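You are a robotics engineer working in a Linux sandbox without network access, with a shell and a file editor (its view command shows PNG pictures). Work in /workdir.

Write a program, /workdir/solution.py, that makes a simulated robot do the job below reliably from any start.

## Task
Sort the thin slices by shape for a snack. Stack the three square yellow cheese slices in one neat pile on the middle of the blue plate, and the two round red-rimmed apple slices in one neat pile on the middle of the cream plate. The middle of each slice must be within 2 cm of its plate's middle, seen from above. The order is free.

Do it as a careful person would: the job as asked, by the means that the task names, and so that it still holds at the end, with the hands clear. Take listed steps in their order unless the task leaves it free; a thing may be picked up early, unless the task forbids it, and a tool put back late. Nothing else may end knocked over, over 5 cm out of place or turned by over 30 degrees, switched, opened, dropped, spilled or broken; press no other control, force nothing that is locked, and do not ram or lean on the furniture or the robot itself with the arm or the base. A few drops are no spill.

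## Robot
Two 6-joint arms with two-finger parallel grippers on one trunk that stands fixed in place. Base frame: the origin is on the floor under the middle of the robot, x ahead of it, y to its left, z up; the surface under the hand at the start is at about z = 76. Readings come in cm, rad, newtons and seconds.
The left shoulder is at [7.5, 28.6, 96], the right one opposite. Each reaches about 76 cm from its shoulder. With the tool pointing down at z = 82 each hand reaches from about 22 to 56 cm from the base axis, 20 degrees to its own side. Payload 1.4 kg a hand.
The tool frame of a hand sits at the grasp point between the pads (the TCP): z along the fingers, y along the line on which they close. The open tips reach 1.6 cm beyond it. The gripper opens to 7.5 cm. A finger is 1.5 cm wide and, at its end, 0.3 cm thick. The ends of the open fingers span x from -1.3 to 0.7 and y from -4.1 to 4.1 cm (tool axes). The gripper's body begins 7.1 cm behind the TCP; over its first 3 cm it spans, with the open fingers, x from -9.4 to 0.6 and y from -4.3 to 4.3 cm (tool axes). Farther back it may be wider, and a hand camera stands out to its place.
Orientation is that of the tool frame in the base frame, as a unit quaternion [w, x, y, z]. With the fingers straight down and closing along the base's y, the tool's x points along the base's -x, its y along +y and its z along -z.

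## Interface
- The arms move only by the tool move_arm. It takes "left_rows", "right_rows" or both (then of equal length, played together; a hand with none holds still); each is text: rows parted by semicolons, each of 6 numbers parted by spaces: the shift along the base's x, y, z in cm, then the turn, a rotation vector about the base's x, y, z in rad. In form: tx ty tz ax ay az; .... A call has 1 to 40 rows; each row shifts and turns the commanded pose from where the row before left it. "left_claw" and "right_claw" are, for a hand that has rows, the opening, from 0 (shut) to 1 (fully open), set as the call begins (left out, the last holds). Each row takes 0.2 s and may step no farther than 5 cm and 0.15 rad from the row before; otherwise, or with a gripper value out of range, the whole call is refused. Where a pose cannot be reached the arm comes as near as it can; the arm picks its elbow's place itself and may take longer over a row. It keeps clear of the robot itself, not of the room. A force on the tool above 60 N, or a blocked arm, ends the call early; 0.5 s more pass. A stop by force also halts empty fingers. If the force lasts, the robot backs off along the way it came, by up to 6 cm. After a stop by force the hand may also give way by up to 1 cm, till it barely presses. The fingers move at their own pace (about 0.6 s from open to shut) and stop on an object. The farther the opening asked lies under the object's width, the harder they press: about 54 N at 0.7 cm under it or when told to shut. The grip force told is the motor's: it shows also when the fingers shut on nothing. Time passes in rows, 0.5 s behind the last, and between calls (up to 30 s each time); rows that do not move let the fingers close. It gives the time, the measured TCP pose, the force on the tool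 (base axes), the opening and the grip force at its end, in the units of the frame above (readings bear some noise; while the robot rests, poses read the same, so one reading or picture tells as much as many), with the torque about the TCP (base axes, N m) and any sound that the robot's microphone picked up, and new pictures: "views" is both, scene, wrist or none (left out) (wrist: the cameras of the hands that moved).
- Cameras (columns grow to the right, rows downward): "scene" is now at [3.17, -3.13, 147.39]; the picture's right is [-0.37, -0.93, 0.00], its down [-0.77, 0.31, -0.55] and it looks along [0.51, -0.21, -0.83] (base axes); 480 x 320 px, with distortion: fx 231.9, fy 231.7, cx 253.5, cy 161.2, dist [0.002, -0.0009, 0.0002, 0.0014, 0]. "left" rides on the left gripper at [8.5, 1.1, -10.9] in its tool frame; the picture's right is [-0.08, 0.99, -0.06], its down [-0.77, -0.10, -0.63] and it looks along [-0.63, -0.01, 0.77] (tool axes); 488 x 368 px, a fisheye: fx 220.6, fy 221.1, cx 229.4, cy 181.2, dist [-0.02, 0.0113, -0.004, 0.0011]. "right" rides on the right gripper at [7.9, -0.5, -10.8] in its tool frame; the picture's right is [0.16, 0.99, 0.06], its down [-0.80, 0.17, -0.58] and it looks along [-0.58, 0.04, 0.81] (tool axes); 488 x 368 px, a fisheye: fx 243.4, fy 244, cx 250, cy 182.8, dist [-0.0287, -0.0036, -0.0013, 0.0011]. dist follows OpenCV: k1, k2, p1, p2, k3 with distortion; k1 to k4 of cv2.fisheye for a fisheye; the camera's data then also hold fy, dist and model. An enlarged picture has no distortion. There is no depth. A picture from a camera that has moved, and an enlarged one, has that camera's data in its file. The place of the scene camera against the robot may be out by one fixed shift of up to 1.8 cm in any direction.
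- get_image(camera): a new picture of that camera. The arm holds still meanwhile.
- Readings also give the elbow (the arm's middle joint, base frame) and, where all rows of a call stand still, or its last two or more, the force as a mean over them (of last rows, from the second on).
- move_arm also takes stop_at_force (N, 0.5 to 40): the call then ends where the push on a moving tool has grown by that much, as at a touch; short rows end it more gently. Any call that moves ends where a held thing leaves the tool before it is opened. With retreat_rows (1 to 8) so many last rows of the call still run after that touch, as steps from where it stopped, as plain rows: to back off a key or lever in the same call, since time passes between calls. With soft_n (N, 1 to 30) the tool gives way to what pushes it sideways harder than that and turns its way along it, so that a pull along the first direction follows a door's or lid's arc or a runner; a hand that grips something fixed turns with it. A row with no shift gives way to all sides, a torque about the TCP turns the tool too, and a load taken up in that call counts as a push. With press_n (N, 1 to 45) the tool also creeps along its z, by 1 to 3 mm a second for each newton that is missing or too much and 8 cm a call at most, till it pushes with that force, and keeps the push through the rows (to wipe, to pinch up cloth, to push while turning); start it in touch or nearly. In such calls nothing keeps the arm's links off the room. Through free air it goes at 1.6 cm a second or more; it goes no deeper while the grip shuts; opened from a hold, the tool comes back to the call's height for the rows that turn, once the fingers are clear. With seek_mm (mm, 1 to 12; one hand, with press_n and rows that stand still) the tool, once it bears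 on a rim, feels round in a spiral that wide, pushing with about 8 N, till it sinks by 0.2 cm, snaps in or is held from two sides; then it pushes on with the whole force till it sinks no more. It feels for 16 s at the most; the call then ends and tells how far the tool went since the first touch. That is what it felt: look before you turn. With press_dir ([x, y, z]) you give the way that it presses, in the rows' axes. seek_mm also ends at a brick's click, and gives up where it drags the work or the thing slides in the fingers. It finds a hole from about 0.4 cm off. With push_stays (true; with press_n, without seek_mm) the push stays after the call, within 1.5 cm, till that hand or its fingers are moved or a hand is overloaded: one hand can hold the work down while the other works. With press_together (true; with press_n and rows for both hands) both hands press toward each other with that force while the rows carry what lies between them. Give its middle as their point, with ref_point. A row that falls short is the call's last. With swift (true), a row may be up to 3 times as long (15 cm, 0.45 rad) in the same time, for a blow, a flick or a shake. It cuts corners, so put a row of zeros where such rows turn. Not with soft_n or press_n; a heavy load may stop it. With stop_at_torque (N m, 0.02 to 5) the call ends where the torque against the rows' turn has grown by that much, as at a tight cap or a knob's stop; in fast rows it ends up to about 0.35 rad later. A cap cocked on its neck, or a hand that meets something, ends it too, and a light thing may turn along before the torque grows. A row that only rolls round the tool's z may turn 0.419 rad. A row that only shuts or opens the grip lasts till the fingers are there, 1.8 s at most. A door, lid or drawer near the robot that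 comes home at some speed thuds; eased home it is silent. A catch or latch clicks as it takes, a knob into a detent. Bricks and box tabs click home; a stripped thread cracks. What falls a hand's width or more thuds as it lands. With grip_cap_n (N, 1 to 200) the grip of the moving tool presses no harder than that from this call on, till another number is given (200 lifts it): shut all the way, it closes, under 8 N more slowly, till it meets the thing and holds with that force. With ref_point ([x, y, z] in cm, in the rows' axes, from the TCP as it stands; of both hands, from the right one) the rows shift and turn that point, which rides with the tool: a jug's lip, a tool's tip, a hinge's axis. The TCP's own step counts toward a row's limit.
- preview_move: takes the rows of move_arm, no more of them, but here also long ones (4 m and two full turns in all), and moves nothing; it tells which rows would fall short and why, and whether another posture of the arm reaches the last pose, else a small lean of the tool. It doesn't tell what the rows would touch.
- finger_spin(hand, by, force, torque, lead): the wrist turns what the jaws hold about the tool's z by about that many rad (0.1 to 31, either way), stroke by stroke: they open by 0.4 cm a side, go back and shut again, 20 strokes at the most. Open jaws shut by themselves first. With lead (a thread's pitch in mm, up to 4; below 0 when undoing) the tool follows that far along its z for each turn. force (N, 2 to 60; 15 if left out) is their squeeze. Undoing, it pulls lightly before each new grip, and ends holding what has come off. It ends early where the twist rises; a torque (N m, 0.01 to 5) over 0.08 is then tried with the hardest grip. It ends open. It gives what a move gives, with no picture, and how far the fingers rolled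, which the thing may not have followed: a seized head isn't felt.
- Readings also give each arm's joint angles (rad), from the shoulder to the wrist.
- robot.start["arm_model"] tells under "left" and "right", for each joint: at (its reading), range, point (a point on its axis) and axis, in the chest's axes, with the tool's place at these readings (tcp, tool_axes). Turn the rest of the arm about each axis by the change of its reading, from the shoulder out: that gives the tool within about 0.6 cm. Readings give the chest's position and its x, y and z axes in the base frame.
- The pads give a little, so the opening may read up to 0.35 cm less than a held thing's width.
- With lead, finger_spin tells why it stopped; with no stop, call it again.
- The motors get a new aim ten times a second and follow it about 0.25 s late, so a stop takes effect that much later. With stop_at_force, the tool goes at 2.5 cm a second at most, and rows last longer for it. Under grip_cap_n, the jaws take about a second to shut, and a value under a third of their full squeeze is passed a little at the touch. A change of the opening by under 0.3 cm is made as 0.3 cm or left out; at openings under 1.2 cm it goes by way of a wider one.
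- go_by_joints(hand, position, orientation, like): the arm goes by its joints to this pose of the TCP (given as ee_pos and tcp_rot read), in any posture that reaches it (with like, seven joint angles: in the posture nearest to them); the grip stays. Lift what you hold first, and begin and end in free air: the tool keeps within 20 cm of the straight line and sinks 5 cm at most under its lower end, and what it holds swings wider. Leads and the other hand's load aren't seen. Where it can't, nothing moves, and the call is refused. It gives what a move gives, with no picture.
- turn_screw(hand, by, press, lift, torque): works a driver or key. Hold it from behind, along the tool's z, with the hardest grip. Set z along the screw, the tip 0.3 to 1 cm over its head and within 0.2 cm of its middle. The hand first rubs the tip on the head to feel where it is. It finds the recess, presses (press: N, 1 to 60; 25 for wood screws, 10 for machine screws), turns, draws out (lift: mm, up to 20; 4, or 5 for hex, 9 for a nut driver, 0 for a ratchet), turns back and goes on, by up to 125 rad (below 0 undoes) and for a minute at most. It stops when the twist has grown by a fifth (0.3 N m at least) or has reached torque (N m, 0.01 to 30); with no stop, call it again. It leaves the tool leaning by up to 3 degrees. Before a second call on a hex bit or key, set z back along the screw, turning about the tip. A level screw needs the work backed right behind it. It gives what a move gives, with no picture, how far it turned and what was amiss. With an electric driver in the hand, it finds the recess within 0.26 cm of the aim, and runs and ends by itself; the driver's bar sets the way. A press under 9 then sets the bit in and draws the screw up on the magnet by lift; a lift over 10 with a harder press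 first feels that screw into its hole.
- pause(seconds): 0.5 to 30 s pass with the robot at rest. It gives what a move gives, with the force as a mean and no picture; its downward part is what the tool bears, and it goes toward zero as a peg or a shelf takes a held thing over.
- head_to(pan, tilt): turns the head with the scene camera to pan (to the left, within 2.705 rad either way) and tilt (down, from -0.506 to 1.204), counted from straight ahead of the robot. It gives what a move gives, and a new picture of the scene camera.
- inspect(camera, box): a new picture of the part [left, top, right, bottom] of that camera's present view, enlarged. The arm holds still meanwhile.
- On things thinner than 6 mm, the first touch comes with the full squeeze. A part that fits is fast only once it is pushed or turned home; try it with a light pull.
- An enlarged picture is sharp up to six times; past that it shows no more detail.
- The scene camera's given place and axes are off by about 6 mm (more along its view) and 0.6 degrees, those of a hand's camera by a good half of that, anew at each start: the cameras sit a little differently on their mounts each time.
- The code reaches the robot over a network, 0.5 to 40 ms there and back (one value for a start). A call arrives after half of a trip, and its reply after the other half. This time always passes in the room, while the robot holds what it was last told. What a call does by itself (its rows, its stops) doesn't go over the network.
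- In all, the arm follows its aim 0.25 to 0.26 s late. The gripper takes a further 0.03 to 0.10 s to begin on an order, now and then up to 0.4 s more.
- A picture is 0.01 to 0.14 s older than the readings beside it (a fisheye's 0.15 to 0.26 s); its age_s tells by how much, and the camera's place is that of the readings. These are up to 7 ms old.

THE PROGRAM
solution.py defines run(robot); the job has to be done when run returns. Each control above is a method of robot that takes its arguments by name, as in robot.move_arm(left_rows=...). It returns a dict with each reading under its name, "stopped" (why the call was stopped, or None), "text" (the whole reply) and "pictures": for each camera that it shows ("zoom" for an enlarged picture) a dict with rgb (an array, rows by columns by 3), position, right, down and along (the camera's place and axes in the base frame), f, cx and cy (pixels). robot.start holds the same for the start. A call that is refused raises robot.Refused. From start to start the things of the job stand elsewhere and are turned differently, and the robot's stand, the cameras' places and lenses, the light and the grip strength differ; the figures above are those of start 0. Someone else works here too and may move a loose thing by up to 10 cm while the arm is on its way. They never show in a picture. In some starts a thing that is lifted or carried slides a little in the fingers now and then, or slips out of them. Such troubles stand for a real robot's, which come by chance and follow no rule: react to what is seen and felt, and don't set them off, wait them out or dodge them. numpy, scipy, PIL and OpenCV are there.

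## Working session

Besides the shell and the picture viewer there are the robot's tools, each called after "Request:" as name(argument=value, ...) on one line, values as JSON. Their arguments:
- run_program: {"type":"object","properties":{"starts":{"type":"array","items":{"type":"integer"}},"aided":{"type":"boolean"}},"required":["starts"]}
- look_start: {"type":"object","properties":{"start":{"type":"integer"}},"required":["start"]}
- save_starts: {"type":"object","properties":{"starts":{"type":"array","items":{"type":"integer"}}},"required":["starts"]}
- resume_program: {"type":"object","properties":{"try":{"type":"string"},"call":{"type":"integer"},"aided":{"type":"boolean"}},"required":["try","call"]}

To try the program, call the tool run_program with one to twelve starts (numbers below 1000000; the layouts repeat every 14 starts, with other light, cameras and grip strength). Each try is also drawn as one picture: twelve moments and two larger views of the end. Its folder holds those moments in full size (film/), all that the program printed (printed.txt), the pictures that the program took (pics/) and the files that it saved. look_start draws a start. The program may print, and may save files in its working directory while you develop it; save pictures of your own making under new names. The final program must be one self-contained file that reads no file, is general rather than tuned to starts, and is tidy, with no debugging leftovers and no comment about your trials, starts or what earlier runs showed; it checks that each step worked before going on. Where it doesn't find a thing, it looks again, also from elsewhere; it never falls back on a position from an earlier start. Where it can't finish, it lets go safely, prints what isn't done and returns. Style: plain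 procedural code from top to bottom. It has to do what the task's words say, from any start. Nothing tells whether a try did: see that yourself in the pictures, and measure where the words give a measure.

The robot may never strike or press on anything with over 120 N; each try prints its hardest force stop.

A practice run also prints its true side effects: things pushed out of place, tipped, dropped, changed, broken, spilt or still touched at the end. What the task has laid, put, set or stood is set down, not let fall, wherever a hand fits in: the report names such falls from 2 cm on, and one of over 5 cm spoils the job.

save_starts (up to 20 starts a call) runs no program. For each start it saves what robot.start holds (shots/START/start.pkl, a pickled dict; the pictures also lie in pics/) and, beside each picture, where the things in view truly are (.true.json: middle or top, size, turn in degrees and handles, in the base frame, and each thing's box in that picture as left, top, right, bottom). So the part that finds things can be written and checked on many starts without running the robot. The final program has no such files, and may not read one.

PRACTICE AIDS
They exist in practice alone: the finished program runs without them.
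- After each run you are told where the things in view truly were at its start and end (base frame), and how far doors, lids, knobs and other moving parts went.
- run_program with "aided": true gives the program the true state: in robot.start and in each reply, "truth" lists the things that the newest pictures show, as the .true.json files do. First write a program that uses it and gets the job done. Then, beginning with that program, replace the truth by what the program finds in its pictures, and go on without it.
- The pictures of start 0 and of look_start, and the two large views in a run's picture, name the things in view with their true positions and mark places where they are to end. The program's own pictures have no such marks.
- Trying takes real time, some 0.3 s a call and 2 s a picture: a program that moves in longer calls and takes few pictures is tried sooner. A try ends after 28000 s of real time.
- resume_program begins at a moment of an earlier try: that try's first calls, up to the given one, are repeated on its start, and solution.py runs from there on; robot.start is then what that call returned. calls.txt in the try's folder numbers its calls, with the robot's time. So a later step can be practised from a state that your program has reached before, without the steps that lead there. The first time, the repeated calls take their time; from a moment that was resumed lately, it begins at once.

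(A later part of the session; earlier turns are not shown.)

View /workdir/o.png

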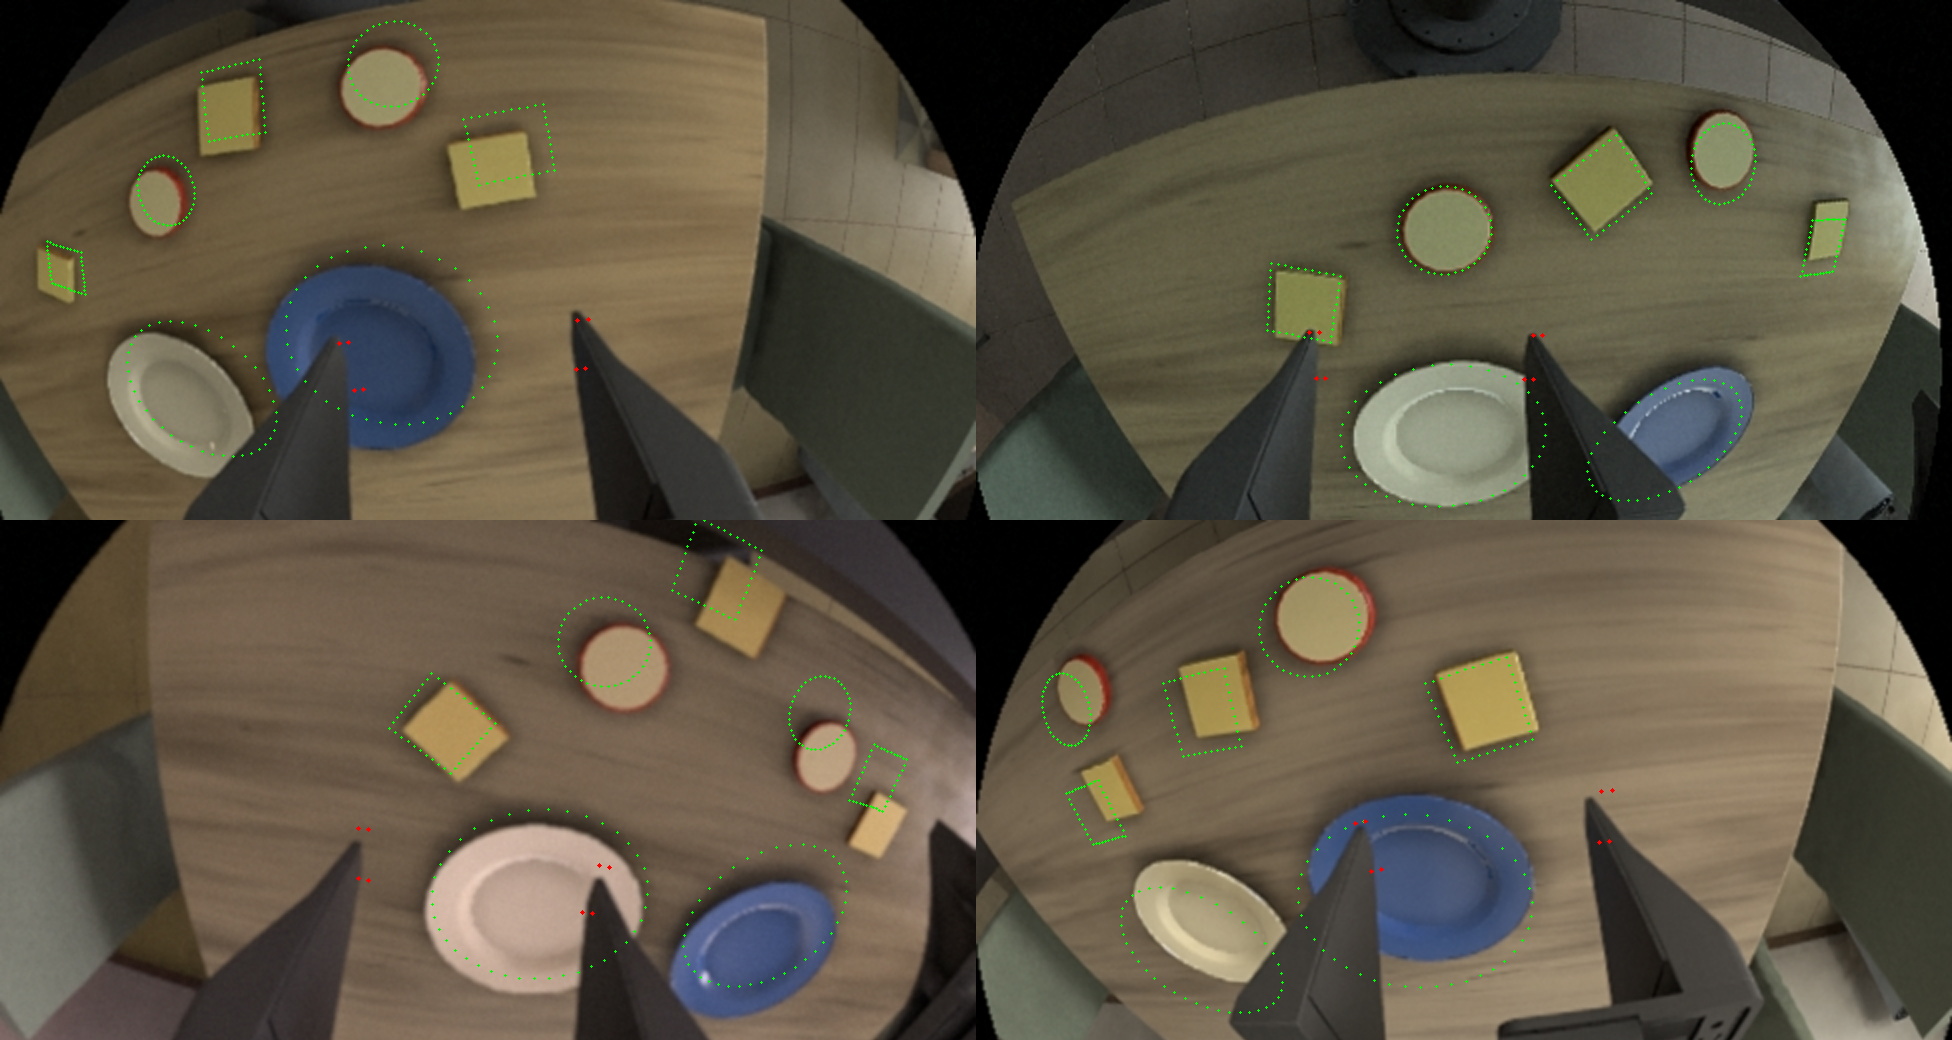

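```bash
cd /workdir; cat > solution.py <<'E'
import numpy as np, pickle, os
from scipy.spatial.transform import Rotation as Rot
np.set_printoptions(precision=2,suppress=True,linewidth=200)
def pose(r,h):
    q=r[h+'_tcp_rot']; return np.array(r[h+'_ee_pos'],float),Rot.from_quat([*q[1:],q[0]])
def orient(head,pitch):
    return Rot.from_euler('z',head,degrees=True)*Rot.from_euler('y',180-pitch,degrees=True)
def run(robot):
    log=[]
    cmd={h:list(pose(robot.start,h)) for h in ('left','right')}
    def go(h,p,R,step=3.0,tag='',hold=0,**kw):
        p=np.array(p,float); d=p-cmd[h][0]; w=(R*cmd[h][1].inv()).as_rotvec()
        n=int(max(1,np.ceil(np.linalg.norm(d)/step),np.ceil(np.linalg.norm(w)/0.12)))
        row=' '.join('%.5f'%v for v in np.r_[d,w]/n)
        r=robot.move_arm(**{h+'_rows':';'.join([row]*n+['0 0 0 0 0 0']*hold)},**kw)
        cmd[h]=[p,R]; a,b=pose(r,h)
        print(tag,h,'t',r['time_s'],'cmd',p,'err',a-p,'rot',np.degrees((b*R.inv()).as_rotvec()),'F',r[h+'_ft_force'],'q',r[h+'_joint angles'],r['stopped'])
        log.append(dict(tag=tag,h=h,cmd=(p,R.as_quat()),r=r)); return r
    print(os.getcwd())
    r=go('left',*cmd['left'],tag='zero'); print(r['text']); print(r.keys())
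    go('left',[28,36,97],orient(0,0),tag='park')
    go('right',[28,-36,97],orient(0,0),tag='park')
    r=robot.head_to(pan=0,tilt=1.1); log.append(dict(tag='head',r=r)); print(r['text'])
    r=robot.inspect(camera='scene',box=[120,70,360,230]); log.append(dict(tag='zoom',r=r)); print(r['text']); print({k:(v.shape if k=='rgb' else v) for k,v in r['pictures']['zoom'].items()})
    for p,hd,pt in [([34.4,11.4,88],0,20),([34.4,11.4,83],19,20),([34.4,11.4,83],-71,20),([25.6,-3.1,83],-60,20),([33.8,-5.4,83],-11,20),([49.6,6.2,85],-30,20),([56,3,85],-30,20),([49.6,6.2,85],-30,0),([34.4,11.4,83],19,0),([34.4,11.4,83],19,30)]:
        go('left',p,orient(hd,pt),tag='view',hold=2,views='wrist')
    R=orient(0,20); p=np.array([34,5,86.])
    go('left',p,R,tag='base')
    for k in range(3):
        for sg in (1,-1):
            for i in range(6):
                p=p+np.eye(3)[k]*sg*0.25
                go('left',p,R,tag='step%d'%k)
    go('left',[34,9,92],orient(-90,0),tag='side')
    go('right',[34,-13,92],orient(0,0),tag='side',views='both')
    r=robot.get_image(camera='left'); log.append(dict(tag='img',r=r)); print(r['text'])
    r=robot.inspect(camera='left',box=[120,100,360,280]); log.append(dict(tag='zoom',r=r)); print({k:(v.shape if k=='rgb' else v) for k,v in r['pictures']['zoom'].items()})
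    r=robot.inspect(camera='scene',box=[180,100,340,220]); log.append(dict(tag='zoom',r=r))
    pickle.dump(log,open('log.pkl','wb'))
E
```

```text
(no output)
```

Request:
run_program(starts=[0], aided=true)

```text
start 0: the program ran to its end; ended at 60 s after 57 calls; force stops 0; side effects: none; picture: runs/002_start0/film.png
truly, at the start (base frame, cm): raclette cheese slice middle [34.4, 11.4, 76.4], turned 109.0 degrees; side plate middle [49.6, 6.2, 77.1], turned -176.0 degrees; raclette cheese slice middle [33.8, -5.4, 76.4], turned 169.0 degrees; raclette cheese slice middle [34.3, -24.7, 76.4], turned 157.0 degrees; apple slice middle [25.6, -3.1, 76.4], turned -177.0 degrees; side plate middle [50.5, -18.6, 77.1], turned 178.0 degrees; apple slice middle [34.0, -16.2, 76.4], turned 165.0 degrees
truly, at the end (base frame, cm): raclette cheese slice middle [34.4, 11.4, 76.4], turned 109.0 degrees; side plate middle [49.6, 6.2, 77.1], turned -176.0 degrees; raclette cheese slice middle [33.8, -5.4, 76.4], turned 169.0 degrees; raclette cheese slice middle [34.3, -24.7, 76.4], turned 157.0 degrees; apple slice middle [25.6, -3.1, 76.4], turned -177.0 degrees; side plate middle [50.5, -18.6, 77.1], turned 178.0 degrees; apple slice middle [34.0, -16.2, 76.4], turned 165.0 degrees
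] err [ 4.43 -2.19  0.  ] rot [ -0.07 -16.62  -0.25] F [-1.7, 3.2, 0.0] q [0.806, 0.382, 0.0, 1.909, 0.37, 2.012, 0.691] None
step2 left t 47.3 cmd [34.   5.  86.5] err [ 4.37 -2.11 -0.22] rot [  0.06 -16.36  -0.34] F [-1.5, 2.7, -1.7] q [0.806, 0.382, 0.0, 1.908, 0.379, 2.012, 0.691] None
step2 left t 48.0 cmd [34.    5.   86.75] err [ 4.43 -2.19 -0.3 ] rot [  0.17 -16.36  -0.32] F [-1.1, 1.0, -1.4] q [0.806, 0.382, 0.0, 1.899, 0.387, 2.012, 0.691] None
step2 left t 48.7 cmd [34.  5. 87.] err [ 4.34 -2.08 -0.57] rot [  0.42 -16.11  -0.39] F [-1.7, 2.7, -2.3] q [0.806, 0.382, 0.0, 1.899, 0.394, 2.012, 0.691] None
step2 left t 49.4 cmd [34.    5.   87.25] err [ 4.34 -2.07 -0.66] rot [  0.55 -16.    -0.49] F [1.9, -0.2, -2.0] q [0.806, 0.382, 0.0, 1.892, 0.407, 2.012, 0.689] None
step2 left t 50.1 cmd [34.   5.  87.5] err [ 4.32 -2.02 -0.87] rot [  0.67 -15.75  -0.47] F [-0.3, 1.3, -2.5] q [0.805, 0.382, 0.0, 1.887, 0.414, 2.012, 0.689] None
step2 left t 50.8 cmd [34.    5.   87.25] err [ 4.34 -2.05 -0.61] rot [  0.67 -15.89  -0.47] F [1.1, -0.7, -1.5] q [0.805, 0.382, 0.0, 1.887, 0.414, 2.012, 0.691] None
step2 left t 51.5 cmd [34.  5. 87.] err [ 4.34 -2.15 -0.33] rot [  0.53 -16.    -0.37] F [0.9, 0.3, 2.3] q [0.806, 0.382, 0.0, 1.887, 0.408, 2.012, 0.691] None
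step2 left t 52.3 cmd [34.    5.   86.75] err [ 4.49 -2.28 -0.02] rot [  0.17 -16.25  -0.32] F [1.9, -2.0, -0.1] q [0.806, 0.382, 0.0, 1.888, 0.4, 2.012, 0.691] None
step2 left t 53.0 cmd [34.   5.  86.5] err [ 4.55 -2.35  0.19] rot [ -0.05 -16.47  -0.36] F [1.6, -1.2, 1.1] q [0.806, 0.382, 0.0, 1.89, 0.393, 2.012, 0.691] None
step2 left t 53.7 cmd [34.    5.   86.25] err [ 4.62 -2.36  0.32] rot [ -0.3  -16.83  -0.29] F [1.4, -0.5, 1.9] q [0.806, 0.384, 0.0, 1.897, 0.379, 2.012, 0.691] None
step2 left t 54.4 cmd [34.  5. 86.] err [ 4.58 -2.42  0.49] rot [ -0.41 -16.94  -0.31] F [0.7, 0.0, 1.3] q [0.806, 0.384, 0.0, 1.901, 0.374, 2.012, 0.693] None
side left t 57.7 cmd [34.  9. 92.] err [ 4.34 -2.24  0.18] rot [-16.99  -0.24   0.08] F [-6.9, 3.4, -1.7] q [0.611, 0.435, 0.0, 1.508, 1.025, 1.332, -0.937] None
side right t 60.0 cmd [ 34. -13.  92.] err [-0.16 -0.05  0.06] rot [0.46 0.23 0.34] F [-5.0, -3.3, -1.4] q [0.48, 0.372, 0.0, 1.62, 1.15, 1.56, 0.475] None
taken
{'position': array([ 39.41,  18.04, 100.16]), 'right': array([ 0.99, -0.06,  0.08]), 'down': array([-0.1 , -0.55,  0.83]), 'along': array([-0.  , -0.83, -0.56]), 'f': 366.3, 'cx': 216.5, 'cy': 223.0, 'age_s': 0.174, 'rgb': (488, 488, 3)}
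```

```bash
cd /workdir/runs/002_start0; ls . pics; cut -c1-230 printed.txt | head -90
```

```text
.:
calls.txt
film
film.png
log.pkl
pics
printed.txt
solution.py

pics:
000_left.json
000_left.png
000_right.json
000_right.png
000_scene.json
000_scene.png
004_scene.json
004_scene.png
005_zoom.json
005_zoom.png
006_left.json
006_left.png
007_left.json
007_left.png
008_left.json
008_left.png
010_left.json
010_left.png
011_left.json
011_left.png
012_left.json
012_left.png
014_left.json
014_left.png
015_left.json
015_left.png
016_left.json
016_left.png
017_left.json
017_left.png
062_right.json
062_right.png
062_scene.json
062_scene.png
063_left.json
063_left.png
064_zoom.json
064_zoom.png
065_zoom.json
065_zoom.png
/workdir/runs/002_start0
zero left t 0.7 cmd [26.31  6.85 97.7 ] err [0. 0. 0.] rot [-0.11  0.    0.  ] F [0.1, 0.1, 0.0] q [0.749, 0.25, 0.0, 1.557, 1.33, 1.562, 0.747] None
time_s: 0.7
left_ee_pos: [26.31, 6.85, 97.7]
left_tcp_rot: [-0.001, 0.002, 1.0, -0.005]
left_ft_force: [0.1, 0.1, 0.0]
left_mean force: [0.16, -0.17, -0.23]
left_moment: [0.01, 0.0, -0.01]
left_width: 7.5
left_finger_force: 0.1
left_joint angles: [0.749, 0.25, 0.0, 1.557, 1.33, 1.562, 0.747]
left_elbow: [12.2, 24.19, 121.57]
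right_ee_pos: [35.22, -22.57, 93.79]
right_tcp_rot: [0.002, 0.002, 1.0, 0.004]
right_ft_force: [0.0, -0.5, 0.3]
right_mean force: [-0.12, 0.2, 0.32]
right_moment: [0.0, 0.03, -0.04]
right_width: 7.5
right_finger_force: 0.0
right_joint angles: [0.213, 0.281, 0.0, 1.67, 1.185, 1.562, 0.216]
right_elbow: [15.1, -28.01, 121.41]
left joints allow a turn about the tool's z of: [2.967, -1.222]
chest position: [0.01, -0.02, 95.99]
chest axes: [[1.0, 0.0, 0.0], [0.0, 1.0, 0.0], [0.0, 0.0, 1.0]]
head pan, tilt: [-0.382, 0.986]
dict_keys(['stopped', 'text', 'time_s', 'left_ee_pos', 'left_tcp_rot', 'left_ft_force', 'left_mean force', 'left_moment', 'left_width', 'left_finger_force', 'left_joint angles', 'left_elbow', 'right_ee_pos', 'right_tcp_rot', 'righ
park left t 3.2 cmd [28. 36. 97.] err [-0.34 -0.07  0.1 ] rot [0.   0.23 0.  ] F [-1.5, -1.2, -1.6] q [-0.223, -0.014, 0.0, 1.876, 1.283, 1.573, -0.223] None
park right t 5.0 cmd [ 28. -36.  97.] err [ 0.26 -0.1  -0.02] rot [-0.34 -0.23 -0.11] F [4.2, 0.6, 0.6] q [-0.222, 0.003, 0.0, 1.862, 1.272, 1.576, -0.22] None
time_s: 6.2
left_ee_pos: [27.7, 35.94, 97.09]
left_tcp_rot: [-0.001, 0.0, 1.0, 0.001]
left_ft_force: [-2.1, -0.4, -0.7]
left_moment: [0.04, 0.0, 0.01]
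left_width: 7.5
left_finger_force: 0.0
left_joint angles: [-0.223, -0.014, 0.0, 1.876, 1.281, 1.573, -0.222]
left_elbow: [7.6, 30.4, 122.4]
right_ee_pos: [28.27, -36.11, 96.97]
right_tcp_rot: [0.002, 0.001, 1.0, -0.003]
right_ft_force: [3.3, 0.7, 0.3]
right_moment: [-0.08, -0.02, -0.01]
right_width: 7.5
right_finger_force: 0.1
right_joint angles: [-0.222, 0.003, 0.0, 1.862, 1.271, 1.578, -0.22]
right_elbow: [8.0, -30.51, 122.42]
chest position: [0.01, -0.02, 95.99]
chest axes: [[1.0, 0.0, 0.0], [0.0, 1.0, 0.0], [0.0, 0.0, 1.0]]
head pan, tilt: [-0.002, 1.098]
2.00 times; it has an f, cx and cy of its own
{'position': array([  2.81,  -0.01, 146.5 ]), 'right': array([-0., -1.,  0.]), 'down': array([-0.89,  0.  , -0.46]), 'along': array([ 0.46, -0.  , -0.89]), 'f': 463.0, 'cx': 267.4, 'cy': 182.3, 'age_s': 0.019, 'rgb': (320, 480, 3)
view left t 8.9 cmd [34.4 11.4 88. ] err [-0.18  0.18  0.04] rot [-0.13  0.3   0.09] F [-2.0, 2.7, -0.7] q [0.602, 0.192, 0.0, 2.012, 0.649, 1.761, 0.576] None
view left t 10.4 cmd [34.4 11.4 83. ] err [ 0.08 -0.06  0.28] rot [-0.49 -0.17 -0.15] F [0.1, 1.7, 1.7] q [0.614, 0.311, 0.0, 2.065, 0.55, 1.847, 0.915] None
view left t 14.2 cmd [34.4 11.4 83. ] err [-0.04 -0.07  0.11] rot [-0.19 -0.24 -0.03] F [-3.3, 1.2, 1.0] q [0.553, 0.291, 0.0, 2.105, 0.466, 1.353, -0.654] None
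view left t 16.3 cmd [25.6 -3.1 83. ] err [-0.12  0.03  0.22] rot [-0.49  0.03 -0.32] F [-2.3, 3.1, 0.0] q [1.037, 0.408, 0.0, 1.941, 0.435, 1.56, -0.014] None
view left t 18.8 cmd [33.8 -5.4 83. ] err [-0.28 -0.17  0.27] rot [-0.8  -0.17 -0.44] F [-2.4, 4.3, 0.4] q [0.934, 0.658, 0.0, 1.534, 0.672, 1.796, 0.703] None
view left t 21.1 cmd [49.6  6.2 85. ] err [ 0.   -0.05  0.41] rot [-0.35 -0.53  0.42] F [-0.7, -1.0, 0.4] q [0.499, 0.785, 0.0, 1.234, 0.763, 1.564, -0.016] None
view left t 22.2 cmd [56.  3. 85.] err [-0.59  0.26  0.09] rot [-0.09 -0.6   0.24] F [-4.8, 2.7, 0.8] q [0.496, 1.271, 0.0, 0.326, 1.185, 1.566, -0.023] None
view left t 22.9 cmd [49.6  6.2 85. ] err [ 4.49 -2.24 -0.57] rot [ -8.42 -14.53   0.24] F [6.0, -2.0, -2.0] q [0.496, 1.274, 0.0, 0.337, 1.239, 1.564, -0.023] None
view left t 25.5 cmd [34.4 11.4 83. ] err [ 4.42 -2.18 -0.48] rot [  5.59 -15.27  -0.4 ] F [3.5, -2.8, -1.0] q [0.574, 0.522, 0.0, 1.78, 0.665, 1.796, 0.88] None
view left t 27.4 cmd [34.4 11.4 83. ] err [ 4.37 -2.21 -0.45] rot [  5.67 -15.01  -0.22] F [2.3, -1.4, -0.9] q [0.773, 0.386, 0.0, 2.136, 0.19, 2.272, 0.941] None
base left t 28.7 cmd [34.  5. 86.] err [ 4.64 -2.17  0.33] rot [ -0.31 -17.45   0.41] F [-3.5, 4.6, -0.3] q [0.806, 0.38, 0.0, 1.916, 0.358, 2.025, 0.7] None
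step0 left t 29.4 cmd [34.25  5.   86.  ] err [ 4.49 -2.21  0.23] rot [ -0.06 -17.2    0.34] F [-2.2, 3.5, -0.6] q [0.805, 0.389, 0.0, 1.908, 0.361, 2.023, 0.696] None
step0 left t 30.1 cmd [34.5  5.  86. ] err [ 4.44 -2.24  0.22] rot [ -0.04 -17.2    0.23] F [-3.2, 2.7, 0.1] q [0.801, 0.393, 0.0, 1.901, 0.361, 2.021, 0.691] None
step0 left t 30.8 cmd [34.75  5.   86.  ] err [ 4.34 -2.36  0.23] rot [ -0.13 -17.34   0.09] F [-2.8, 3.1, -0.5] q [0.799, 0.398, 0.0, 1.892, 0.363, 2.019, 0.688] None
step0 left t 31.5 cmd [35.  5. 86.] err [ 4.39 -2.28  0.16] rot [ -0.02 -17.09   0.11] F [-6.5, 4.6, -0.8] q [0.792, 0.407, 0.0, 1.883, 0.363, 2.016, 0.681] None
step0 left t 32.3 cmd [35.25  5.   86.  ] err [ 4.35 -2.25  0.19] rot [ -0.02 -17.2    0.11] F [-4.1, 2.8, -0.1] q [0.789, 0.408, 0.0, 1.88, 0.363, 2.014, 0.677] None
step0 left t 33.0 cmd [35.5  5.  86. ] err [ 4.37 -2.25  0.19] rot [ -0.11 -17.2   -0.02] F [-4.0, 2.7, -0.6] q [0.784, 0.415, 0.0, 1.869, 0.363, 2.011, 0.672] None
step0 left t 33.7 cmd [35.25  5.   86.  ] err [ 4.58 -2.32  0.2 ] rot [ -0.11 -17.2   -0.02] F [-1.3, 1.1, 1.2] q [0.785, 0.415, 0.0, 1.869, 0.363, 2.012, 0.674] None
step0 left t 34.4 cmd [35.  5. 86.] err [ 4.74 -2.43  0.21] rot [ -0.09 -17.2   -0.13] F [1.9, -1.3, 0.9] q [0.789, 0.415, 0.0, 1.871, 0.363, 2.012, 0.675] None
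step0 left t 35.1 cmd [34.75  5.   86.  ] err [ 4.68 -2.34 -0.02] rot [  0.13 -16.83  -0.09] F [1.6, -1.0, -0.2] q [0.792, 0.415, 0.0, 1.878, 0.365, 2.012, 0.679] None
step0 left t 35.8 cmd [34.5  5.  86. ] err [ 4.69 -2.29 -0.21] rot [  0.27 -16.62  -0.19] F [2.0, -1.6, -0.2] q [0.796, 0.414, 0.0, 1.885, 0.365, 2.012, 0.681] None
step0 left t 36.5 cmd [34.25  5.   86.  ] err [ 4.62 -2.26 -0.47] rot [  0.4  -16.25  -0.28] F [0.7, 0.7, -0.6] q [0.799, 0.414, 0.0, 1.894, 0.365, 2.012, 0.686] None
step0 left t 37.2 cmd [34.  5. 86.] err [ 4.56 -2.27 -0.45] rot [  0.42 -16.22  -0.39] F [2.7, -1.2, -1.8] q [0.806, 0.407, 0.0, 1.902, 0.365, 2.012, 0.691] None
step1 left t 37.9 cmd [34.    5.25 86.  ] err [ 4.5  -2.35 -0.43] rot [  0.42 -16.11  -0.39] F [3.3, -3.7, -1.7] q [0.805, 0.403, 0.0, 1.909, 0.365, 2.012, 0.689] None
step1 left t 38.6 cmd [34.   5.5 86. ] err [ 4.39 -2.39 -0.46] rot [  0.51 -16.11  -0.26] F [2.1, -3.7, -0.6] q [0.801, 0.396, 0.0, 1.92, 0.361, 2.012, 0.689] None
step1 left t 39.4 cmd [34.    5.75 86.  ] err [ 4.31 -2.38 -0.48] rot [  0.51 -16.25  -0.26] F [1.7, -4.8, -0.2] q [0.799, 0.389, 0.0, 1.93, 0.354, 2.012, 0.686] None
step1 left t 40.1 cmd [34.  6. 86.] err [ 4.39 -2.38 -0.49] rot [  0.49 -16.36  -0.15] F [2.4, -3.5, -1.6] q [0.794, 0.384, 0.0, 1.939, 0.349, 2.012, 0.682] None
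step1 left t 40.8 cmd [34.    6.25 86.  ] err [ 4.42 -2.35 -0.45] rot [  0.7  -16.36   0.01] F [1.5, -3.5, -0.1] q [0.789, 0.377, 0.0, 1.948, 0.346, 2.012, 0.679] None
step1 left t 41.5 cmd [34.   6.5 86. ] err [ 4.4  -2.29 -0.41] rot [  0.7  -16.36   0.01] F [1.9, -3.9, -0.3] q [0.784, 0.368, 0.0, 1.958, 0.34, 2.011, 0.674] None
step1 left t 42.2 cmd [34.    6.25 86.  ] err [ 4.37 -2.12 -0.41] rot [  0.72 -16.36  -0.11] F [0.3, -0.2, -0.2] q [0.785, 0.37, 0.0, 1.958, 0.342, 2.011, 0.674] None
step1 left t 43.0 cmd [34.  6. 86.] err [ 4.31 -2.   -0.38] rot [  0.63 -16.36  -0.24] F [-3.7, 4.2, -0.9] q [0.789, 0.37, 0.0, 1.957, 0.342, 2.012, 0.675] None
step1 left t 43.7 cmd [34.    5.75 86.  ] err [ 4.46 -2.03 -0.08] rot [  0.27 -16.72  -0.19] F [-1.5, 3.2, 0.0] q [0.791, 0.37, 0.0, 1.944, 0.346, 2.011, 0.677] None
step1 left t 44.4 cmd [34.   5.5 86. ] err [ 4.51 -2.16  0.18] rot [ -0.21 -16.83  -0.15] F [-1.2, 1.0, 0.9] q [0.796, 0.37, 0.0, 1.934, 0.351, 2.012, 0.682] None
step1 left t 45.1 cmd [34.    5.25 86.  ] err [ 4.49 -2.09  0.13] rot [ -0.21 -16.83  -0.15] F [-2.3, 4.1, 0.1] q [0.799, 0.375, 0.0, 1.929, 0.353, 2.012, 0.686] None
step1 left t 45.9 cmd [34.  5. 86.] err [ 4.46 -2.2   0.12] rot [ -0.3  -16.83  -0.29] F [-2.1, 3.8, 0.1] q [0.806, 0.384, 0.0, 1.916, 0.358, 2.012, 0.691] None
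step2 left t 46.6 cmd [34.    5.   86.25] err [ 4.43 -2.19  0.  ] rot [ -0.07 -16.62  -0.25] F [-1.7, 3.2, 0.0] q [0.806, 0.382, 0.0, 1.909, 0.37, 2.012, 0.691] None
step2 left t 47.3 cmd [34.   5.  86.5] err [ 4.37 -2.11 -0.22] rot [  0.06 -16.36  -0.34] F [-1.5, 2.7, -1.7] q [0.806, 0.382, 0.0, 1.908, 0.379, 2.012, 0.691] None
step2 left t 48.0 cmd [34.    5.   86.75] err [ 4.43 -2.19 -0.3 ] rot [  0.17 -16.36  -0.32] F [-1.1, 1.0, -1.4] q [0.806, 0.382, 0.0, 1.899, 0.387, 2.012, 0.691] None
step2 left t 48.7 cmd [34.  5. 87.] err [ 4.34 -2.08 -0.57] rot [  0.42 -16.11  -0.39] F [-1.7, 2.7, -2.3] q [0.806, 0.382, 0.0, 1.899, 0.394, 2.012, 0.691] None
step2 left t 49.4 cmd [34.    5.   87.25] err [ 4.34 -2.07 -0.66] rot [  0.55 -16.    -0.49] F [1.9, -0.2, -2.0] q [0.806, 0.382, 0.0, 1.892, 0.407, 2.012, 0.689] None
```

```bash
cd /workdir/runs/002_start0; python3 -c "
import pickle
L=pickle.load(open('log.pkl','rb'))
for i in (11,12): print(L[i]['tag'],L[i]['r']['text'],L[i]['r']['stopped'],list(L[i]['r'].keys()))
"; sed -n 10,18p calls.txt | cut -c1-300; cd /workdir; python3 -c "
import cv2,numpy as np
f=['006_left','007_left','008_left','010_left','011_left','012_left','014_left','016_left','062_right']
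ims=[cv2.imread('runs/002_start0/pics/%s.png'%n) for n in f]
cv2.imwrite('o.png',np.vstack([np.hstack(ims[i*3:i*3+3]) for i in range(3)]))
ims=[cv2.imread('runs/002_start0/pics/%s.png'%n) for n in ['005_zoom','065_zoom','064_zoom']]
print([i.shape for i in ims])
H=max(i.shape[0] for i in ims)
cv2.imwrite('o2.png',np.hstack([np.pad(i,((0,H-i.shape[0]),(0,0),(0,0))) for i in ims]))
"
```

```text
view time_s: 22.2
left_ee_pos: [55.41, 3.26, 85.09]
left_tcp_rot: [0.173, 0.253, 0.951, -0.044]
left_ft_force: [-4.8, 2.7, 0.8]
left_moment: [-0.05, -0.04, 0.05]
left_width: 7.5
left_finger_force: 0.0
left_joint angles: [0.496, 1.271, 0.0, 0.326, 1.185, 1.566, -0.023]
left_elbow: [29.89, 17.0, 103.8]
left hand out of reach, approached as far as the arm can: row 3 (row 3: the arm can't take that pose from this posture; short by 0.7 cm and 0.0 rad)
right_ee_pos: [28.27, -36.11, 96.97]
right_tcp_rot: [0.002, 0.001, 1.0, -0.003]
right_ft_force: [3.8, -0.8, 1.2]
right_moment: [-0.05, 0.03, -0.03]
right_width: 7.5
right_finger_force: 0.1
right_joint angles: [-0.222, 0.003, 0.0, 1.862, 1.271, 1.578, -0.22]
right_elbow: [8.0, -30.51, 122.42]
left joints allow a turn about the tool's z of: [0.349, -0.524]
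chest position: [0.01, -0.02, 95.99]
chest axes: [[1.0, 0.0, 0.0], [0.0, 1.0, 0.0], [0.0, 0.0, 1.0]]
head pan, tilt: [-0.002, 1.098] None ['stopped', 'text', 'time_s', 'left_ee_pos', 'left_tcp_rot', 'left_ft_force', 'left_moment', 'left_width', 'left_finger_force', 'left_joint angles', 'left_elbow', 'left hand out of reach, approached as far as the arm can', 'right_ee_pos', 'right_tcp_rot', 'right_ft_force', 'right_moment', 'right_width', 'right_finger_force', 'right_joint angles', 'right_elbow', "left joints allow a turn about the tool's z of", 'chest position', 'chest axes', 'head pan, tilt', 'truth', 'pictures']
view time_s: 22.9
left_ee_pos: [54.09, 3.96, 84.43]
left_tcp_rot: [0.141, 0.254, 0.956, -0.038]
left_ft_force: [6.0, -2.0, -2.0]
left_moment: [-0.01, 0.07, -0.05]
left_width: 7.5
left_finger_force: 0.0
left_joint angles: [0.496, 1.274, 0.0, 0.337, 1.239, 1.564, -0.023]
left_elbow: [30.0, 17.0, 103.69]
left hand out of reach, approached as far as the arm can: row 1 (row 1: the arm can't take that pose from this posture; short by 1.0 cm and 0.07 rad)
right_ee_pos: [28.27, -36.11, 96.97]
right_tcp_rot: [0.002, 0.001, 1.0, -0.003]
right_ft_force: [3.7, -0.4, 1.0]
right_moment: [-0.08, 0.0, -0.01]
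right_width: 7.5
right_finger_force: 0.2
right_joint angles: [-0.222, 0.003, 0.0, 1.862, 1.271, 1.578, -0.22]
right_elbow: [8.0, -30.51, 122.42]
left joints allow a turn about the tool's z of: [2.094, -2.094]
chest position: [0.01, -0.02, 95.99]
chest axes: [[1.0, 0.0, 0.0], [0.0, 1.0, 0.0], [0.0, 0.0, 1.0]]
head pan, tilt: [-0.002, 1.098] None ['stopped', 'text', 'time_s', 'left_ee_pos', 'left_tcp_rot', 'left_ft_force', 'left_moment', 'left_width', 'left_finger_force', 'left_joint angles', 'left_elbow', 'left hand out of reach, approached as far as the arm can', 'right_ee_pos', 'right_tcp_rot', 'right_ft_force', 'right_moment', 'right_width', 'right_finger_force', 'right_joint angles', 'right_elbow', "left joints allow a turn about the tool's z of", 'chest position', 'chest axes', 'head pan, tilt', 'truth', 'pictures']
10 18.8 s move_arm
11 21.1 s move_arm
12 22.2 s move_arm
13 22.9 s move_arm
14 25.5 s move_arm
15 27.4 s move_arm
16 28.7 s move_arm
17 29.4 s move_arm
18 30.1 s move_arm
[(320, 480, 3), (320, 480, 3), (488, 488, 3)]
```

View /workdir/o.png

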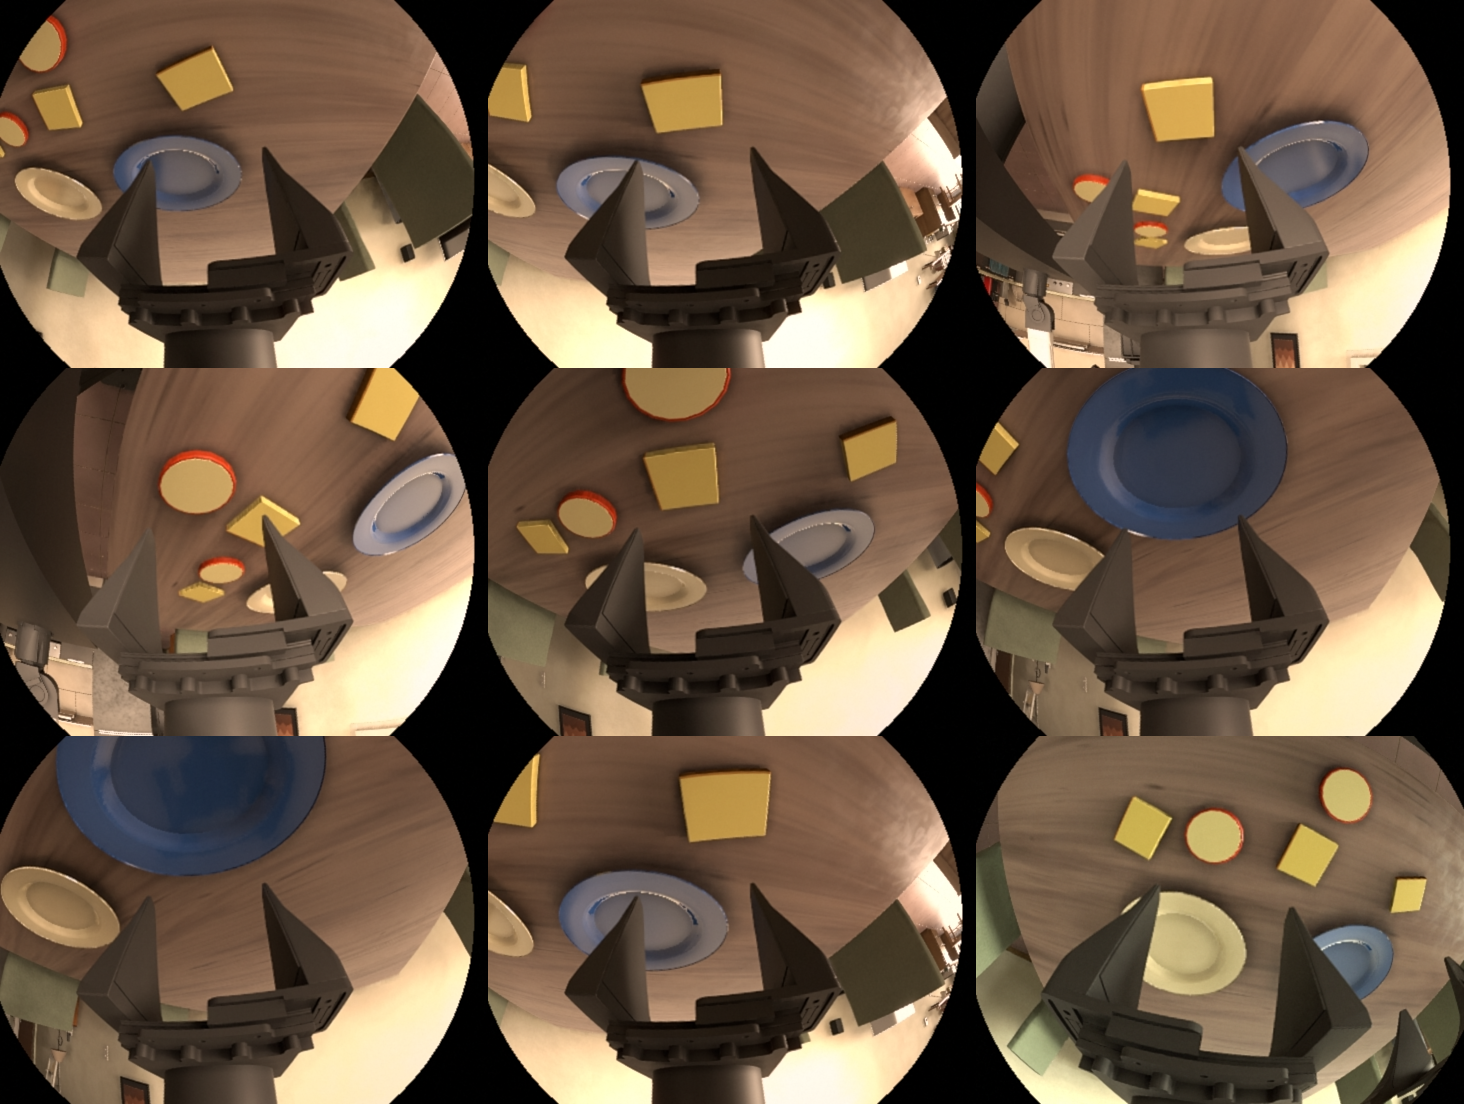

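View /workdir/o2.png

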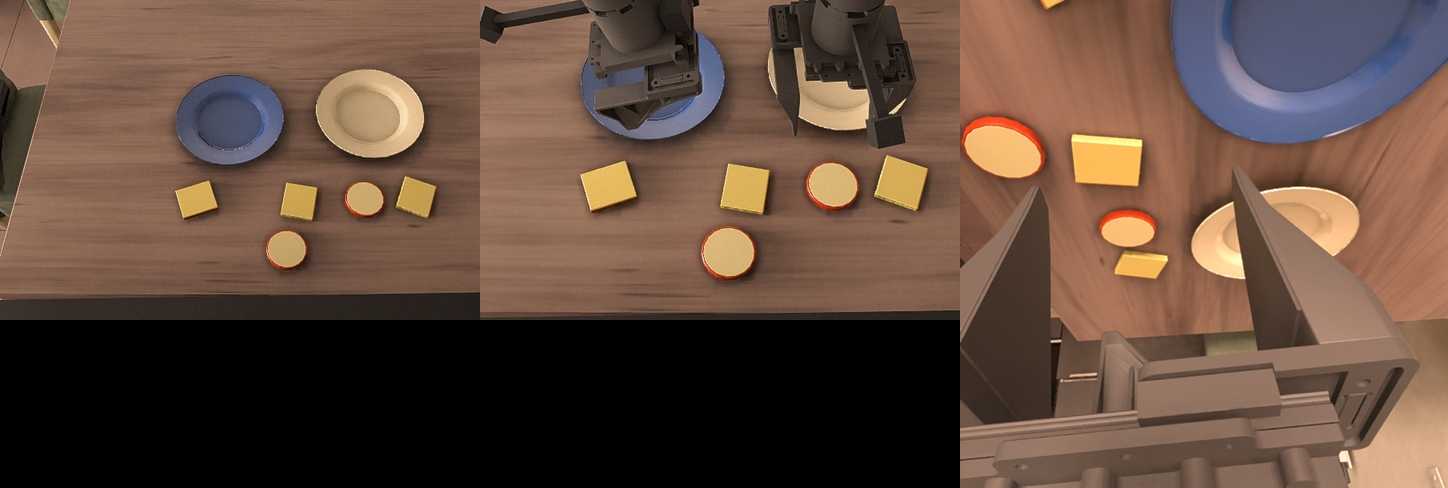

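```bash
cd /workdir; cat > base.py <<'E'
import numpy as np, pickle, os
from scipy.spatial.transform import Rotation as Rot
np.set_printoptions(precision=2,suppress=True,linewidth=200)
def pose(r,h):
    q=r[h+'_tcp_rot']; return np.array(r[h+'_ee_pos'],float),Rot.from_quat([*q[1:],q[0]])
def orient(head,pitch):
    return Rot.from_euler('z',head,degrees=True)*Rot.from_euler('y',180-pitch,degrees=True)
log=[]; S={}
def go(robot,h,p,R,step=3.0,tag='',hold=0,**kw):
    a,b=pose(S['r'],h)
    p=np.array(p,float); d=p-a; w=(R*b.inv()).as_rotvec()
    n=int(max(1,np.ceil(np.linalg.norm(d)/step),np.ceil(np.linalg.norm(w)/0.12)))
    row=' '.join('%.5f'%v for v in np.r_[d,w]/n)
    r=robot.move_arm(**{h+'_rows':';'.join([row]*n+['0 0 0 0 0 0']*hold)},**kw); S['r']=r
    a,b=pose(r,h)
    print(tag,h,'t',r['time_s'],'cmd',p,'err',a-p,'rot',np.degrees((b*R.inv()).as_rotvec()),'F',r[h+'_ft_force'],r[h+'_width'],r['stopped'],'SHORT' if 'out of reach' in r['text'] else '')
    log.append(dict(tag=tag,h=h,cmd=(p,R.as_quat()),r=r)); return r
def snap(robot,cam,box=None,tag='img'):
    r=robot.inspect(camera=cam,box=box) if box else robot.get_image(camera=cam)
    log.append(dict(tag=tag,h=cam,r=r,state={k:v for k,v in S['r'].items() if k!='pictures'})); return r
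E
cat base.py > solution.py; cat >> solution.py <<'E'
def run(robot):
    S['r']=robot.start
    go(robot,'left',[28,36,97],orient(0,0),tag='park')
    go(robot,'right',[28,-36,97],orient(0,0),tag='park')
    r=robot.head_to(pan=0,tilt=1.1); print(r['text'][-200:])
    for h,sg in (('left',1),('right',-1)):
        pts=[([34.4,11.4*sg,88],0,20),([34.4,11.4*sg,83],19*sg,20),([34.4,11.4*sg,83],-71*sg,20),([25.6,-3.1*sg,83],-60*sg,20),([33.8,-5.4*sg,83],-11*sg,20),([45,6.2*sg,85],-30*sg,20),([52,6*sg,85],-30*sg,20),([40,6.2*sg,85],-30*sg,0),([34.4,11.4*sg,83],19*sg,0),([34.4,11.4*sg,83],19*sg,30),([28,20*sg,90],-30*sg,15)]
        for p,hd,pt in pts:
            go(robot,h,p,orient(hd,pt),tag='view',hold=2,views='wrist')
        go(robot,h,[34,20*sg,84],orient(0,10),tag='f')
        for c in (1,0.7,0.35,0):
            go(robot,h,*pose(S['r'],h),tag='claw',hold=5,views='wrist',**{h+'_claw':c})
            snap(robot,h,[140,110,340,270],tag='fz')
        go(robot,h,[28,36*sg,97],orient(0,0),tag='park',**{h+'_claw':1})
    go(robot,'left',[38,5,100],orient(0,0),tag='side')
    go(robot,'right',[36,-12,98],orient(90,45),tag='side',views='both')
    snap(robot,'right',[150,80,350,280],tag='sidez')
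    pickle.dump(log,open('log.pkl','wb'))
E
```

```text
(no output)
```

Request:
run_program(starts=[3], aided=true)

```text
start 3: the program ran to its end; ended at 84 s after 48 calls; force stops 0; side effects: none; picture: runs/003_start3/film.png
truly, at the start (base frame, cm): raclette cheese slice middle [36.1, 21.7, 76.1], turned -123.0 degrees; side plate middle [50.8, 14.9, 76.8], turned -162.0 degrees; raclette cheese slice middle [33.8, 2.5, 76.1], turned 176.0 degrees; raclette cheese slice middle [36.5, -18.2, 76.1], turned -168.0 degrees; apple slice middle [36.0, 9.7, 76.1], turned -14.0 degrees; side plate middle [50.1, -9.0, 76.8], turned -174.0 degrees; apple slice middle [31.2, -6.4, 76.1], turned -7.0 degrees
truly, at the end (base frame, cm): raclette cheese slice middle [36.1, 21.7, 76.1], turned -123.0 degrees; side plate middle [50.8, 14.9, 76.8], turned -162.0 degrees; raclette cheese slice middle [33.8, 2.5, 76.1], turned 176.0 degrees; raclette cheese slice middle [36.5, -18.2, 76.1], turned -168.0 degrees; apple slice middle [36.0, 9.7, 76.1], turned -14.0 degrees; side plate middle [50.7, -17.9, 76.8], turned -173.0 degrees; apple slice middle [31.2, -6.4, 76.1], turned -7.0 degrees
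 rot [0. 0. 0.] F [-2.5, 0.6, -0.6] 2.6 None 
claw left t 39.4 cmd [33.81 20.09 84.5 ] err [ 0.   -0.01  0.  ] rot [0. 0. 0.] F [-2.8, 0.1, 0.6] 0.0 None 
park left t 41.5 cmd [28. 36. 97.] err [ 0.14 -0.12 -0.4 ] rot [0.46 0.11 0.8 ] F [-2.0, -1.7, -2.2] 7.5 None 
view right t 44.2 cmd [ 34.4 -11.4  88. ] err [-0.37 -0.21  0.37] rot [ 0.13 -0.04 -0.09] F [-2.9, -3.0, 0.2] 7.5 None 
view right t 45.7 cmd [ 34.4 -11.4  83. ] err [0.33 0.14 0.43] rot [ 0.46 -0.28  0.26] F [0.7, -0.3, 1.2] 7.5 None 
view right t 49.5 cmd [ 34.4 -11.4  83. ] err [-0.2  -0.02 -0.4 ] rot [-0.27 -1.11 -0.3 ] F [-3.7, -0.5, 0.4] 7.5 None 
view right t 51.6 cmd [25.6  3.1 83. ] err [ 0.11 -0.04  0.07] rot [0.72 0.58 0.26] F [-2.6, -2.9, 0.3] 7.5 None 
view right t 54.1 cmd [33.8  5.4 83. ] err [-0.25  0.2   0.12] rot [0.14 0.1  0.68] F [-2.0, -4.2, 0.6] 7.5 None 
view right t 56.2 cmd [45.  -6.2 85. ] err [ 0.39 -0.02 -0.2 ] rot [-0.83 -0.34 -0.87] F [-3.8, -2.0, -0.4] 7.5 None 
view right t 57.7 cmd [52. -6. 85.] err [-0.15  0.08  0.42] rot [ 0.1  -0.36  0.  ] F [-6.7, -2.9, 0.6] 7.5 None 
view right t 59.5 cmd [40.  -6.2 85. ] err [-0.11 -0.27 -1.12] rot [-0.33  1.22  0.02] F [4.8, 2.8, -0.5] 7.5 None 
view right t 62.0 cmd [ 34.4 -11.4  83. ] err [-0.13  0.07  0.31] rot [-0.34  0.06  0.36] F [1.9, 0.0, -0.9] 7.5 None 
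view right t 63.9 cmd [ 34.4 -11.4  83. ] err [ 0.18 -0.2  -0.03] rot [ 0.17  0.24 -0.16] F [3.1, 1.7, -0.6] 7.5 None 
view right t 66.4 cmd [ 28. -20.  90.] err [-0.11  0.15  0.  ] rot [ 0.58 -0.18 -0.25] F [-0.5, 0.6, -2.3] 7.5 None 
f right t 67.9 cmd [ 34. -20.  84.] err [-0.16  0.19  0.39] rot [ 0.4  -0.1   0.72] F [-5.6, -1.6, 0.9] 7.5 None 
claw right t 69.7 cmd [ 33.84 -19.81  84.39] err [-0.01  0.01 -0.01] rot [0. 0. 0.] F [-4.1, -0.2, 0.7] 7.5 None 
claw right t 71.6 cmd [ 33.83 -19.8   84.38] err [ 0.1  -0.06 -0.03] rot [-0.32 -0.23 -0.26] F [-4.0, -0.1, 1.4] 5.31 None 
claw right t 73.5 cmd [ 33.93 -19.86  84.35] err [ 0.01 -0.02  0.  ] rot [ 0.01  0.   -0.11] F [-2.2, -0.2, 0.8] 2.6 None 
claw right t 75.4 cmd [ 33.94 -19.88  84.35] err [ 0.   -0.01  0.  ] rot [0. 0. 0.] F [-1.3, -1.1, 0.0] 0.0 None 
park right t 77.7 cmd [ 28. -36.  97.] err [ 0.12  0.03 -0.51] rot [ 0.11  0.57 -0.46] F [-0.1, 1.3, -2.3] 7.48 None 
side left t 80.3 cmd [ 38.   5. 100.] err [-1.36  4.68 -0.06] rot [-0.46 -0.57 -0.  ] F [-8.0, 5.6, -5.1] 7.5 None SHORT
side right t 83.8 cmd [ 36. -12.  98.] err [ 0.11 -0.47  0.48] rot [ 0.08 -0.47 -0.55] F [-2.9, -1.2, -0.9] 7.48 None
```

```bash
cd /workdir; python3 -c "
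import cv2,numpy as np,pickle
L=pickle.load(open('runs/003_start3/log.pkl','rb'))
z=[l['r']['pictures']['zoom']['rgb'][:,:,::-1] for l in L if l['tag'] in('fz','sidez')]
print([i.shape for i in z])
z=[cv2.resize(i,(488,488)) for i in z]
w=[l['r']['pictures'] for l in L if l['tag']=='side'][1]
z+= [cv2.resize(w['right']['rgb'][:,:,::-1],(488,488))]
cv2.imwrite('o.png',np.vstack([np.hstack(z[0:3]),np.hstack([z[3],z[8],z[9]])]))
print([l['r']['text'] for l in L if l['tag']=='side'][0])
"
```

```text
[(488, 488, 3), (488, 488, 3), (488, 488, 3), (488, 488, 3), (488, 488, 3), (488, 488, 3), (488, 488, 3), (488, 488, 3), (488, 488, 3)]
time_s: 80.3
left_ee_pos: [36.64, 9.68, 99.94]
left_tcp_rot: [0.005, 0.0, 1.0, -0.004]
left_ft_force: [-8.0, 5.6, -5.1]
left_moment: [-0.06, -0.04, -0.06]
left_width: 7.5
left_finger_force: 0.1
left_joint angles: [0.525, 0.538, 0.0, 1.059, 1.531, 1.569, 0.525]
left_elbow: [19.41, 22.2, 118.7]
left hand out of reach, approached as far as the arm can: row 10 (row 10: joint 4 at its end (1 is at the shoulder); short by 2.0 cm and 0.0 rad)
right_ee_pos: [28.12, -36.0, 96.48]
right_tcp_rot: [-0.005, 0.004, 1.0, 0.0]
right_ft_force: [0.3, 1.1, -1.9]
right_moment: [0.01, -0.03, -0.07]
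right_width: 7.48
right_finger_force: 0.1
right_joint angles: [-0.223, 0.012, 0.0, 1.876, 1.265, 1.573, -0.216]
right_elbow: [8.31, -30.5, 122.42]
left joints allow a turn about the tool's z of: [0.175, -1.571]
chest position: [0.0, 0.01, 96.0]
chest axes: [[1.0, 0.0, 0.0], [0.0, 1.0, 0.0], [0.0, 0.0, 1.0]]
head pan, tilt: [0.002, 1.1]
```

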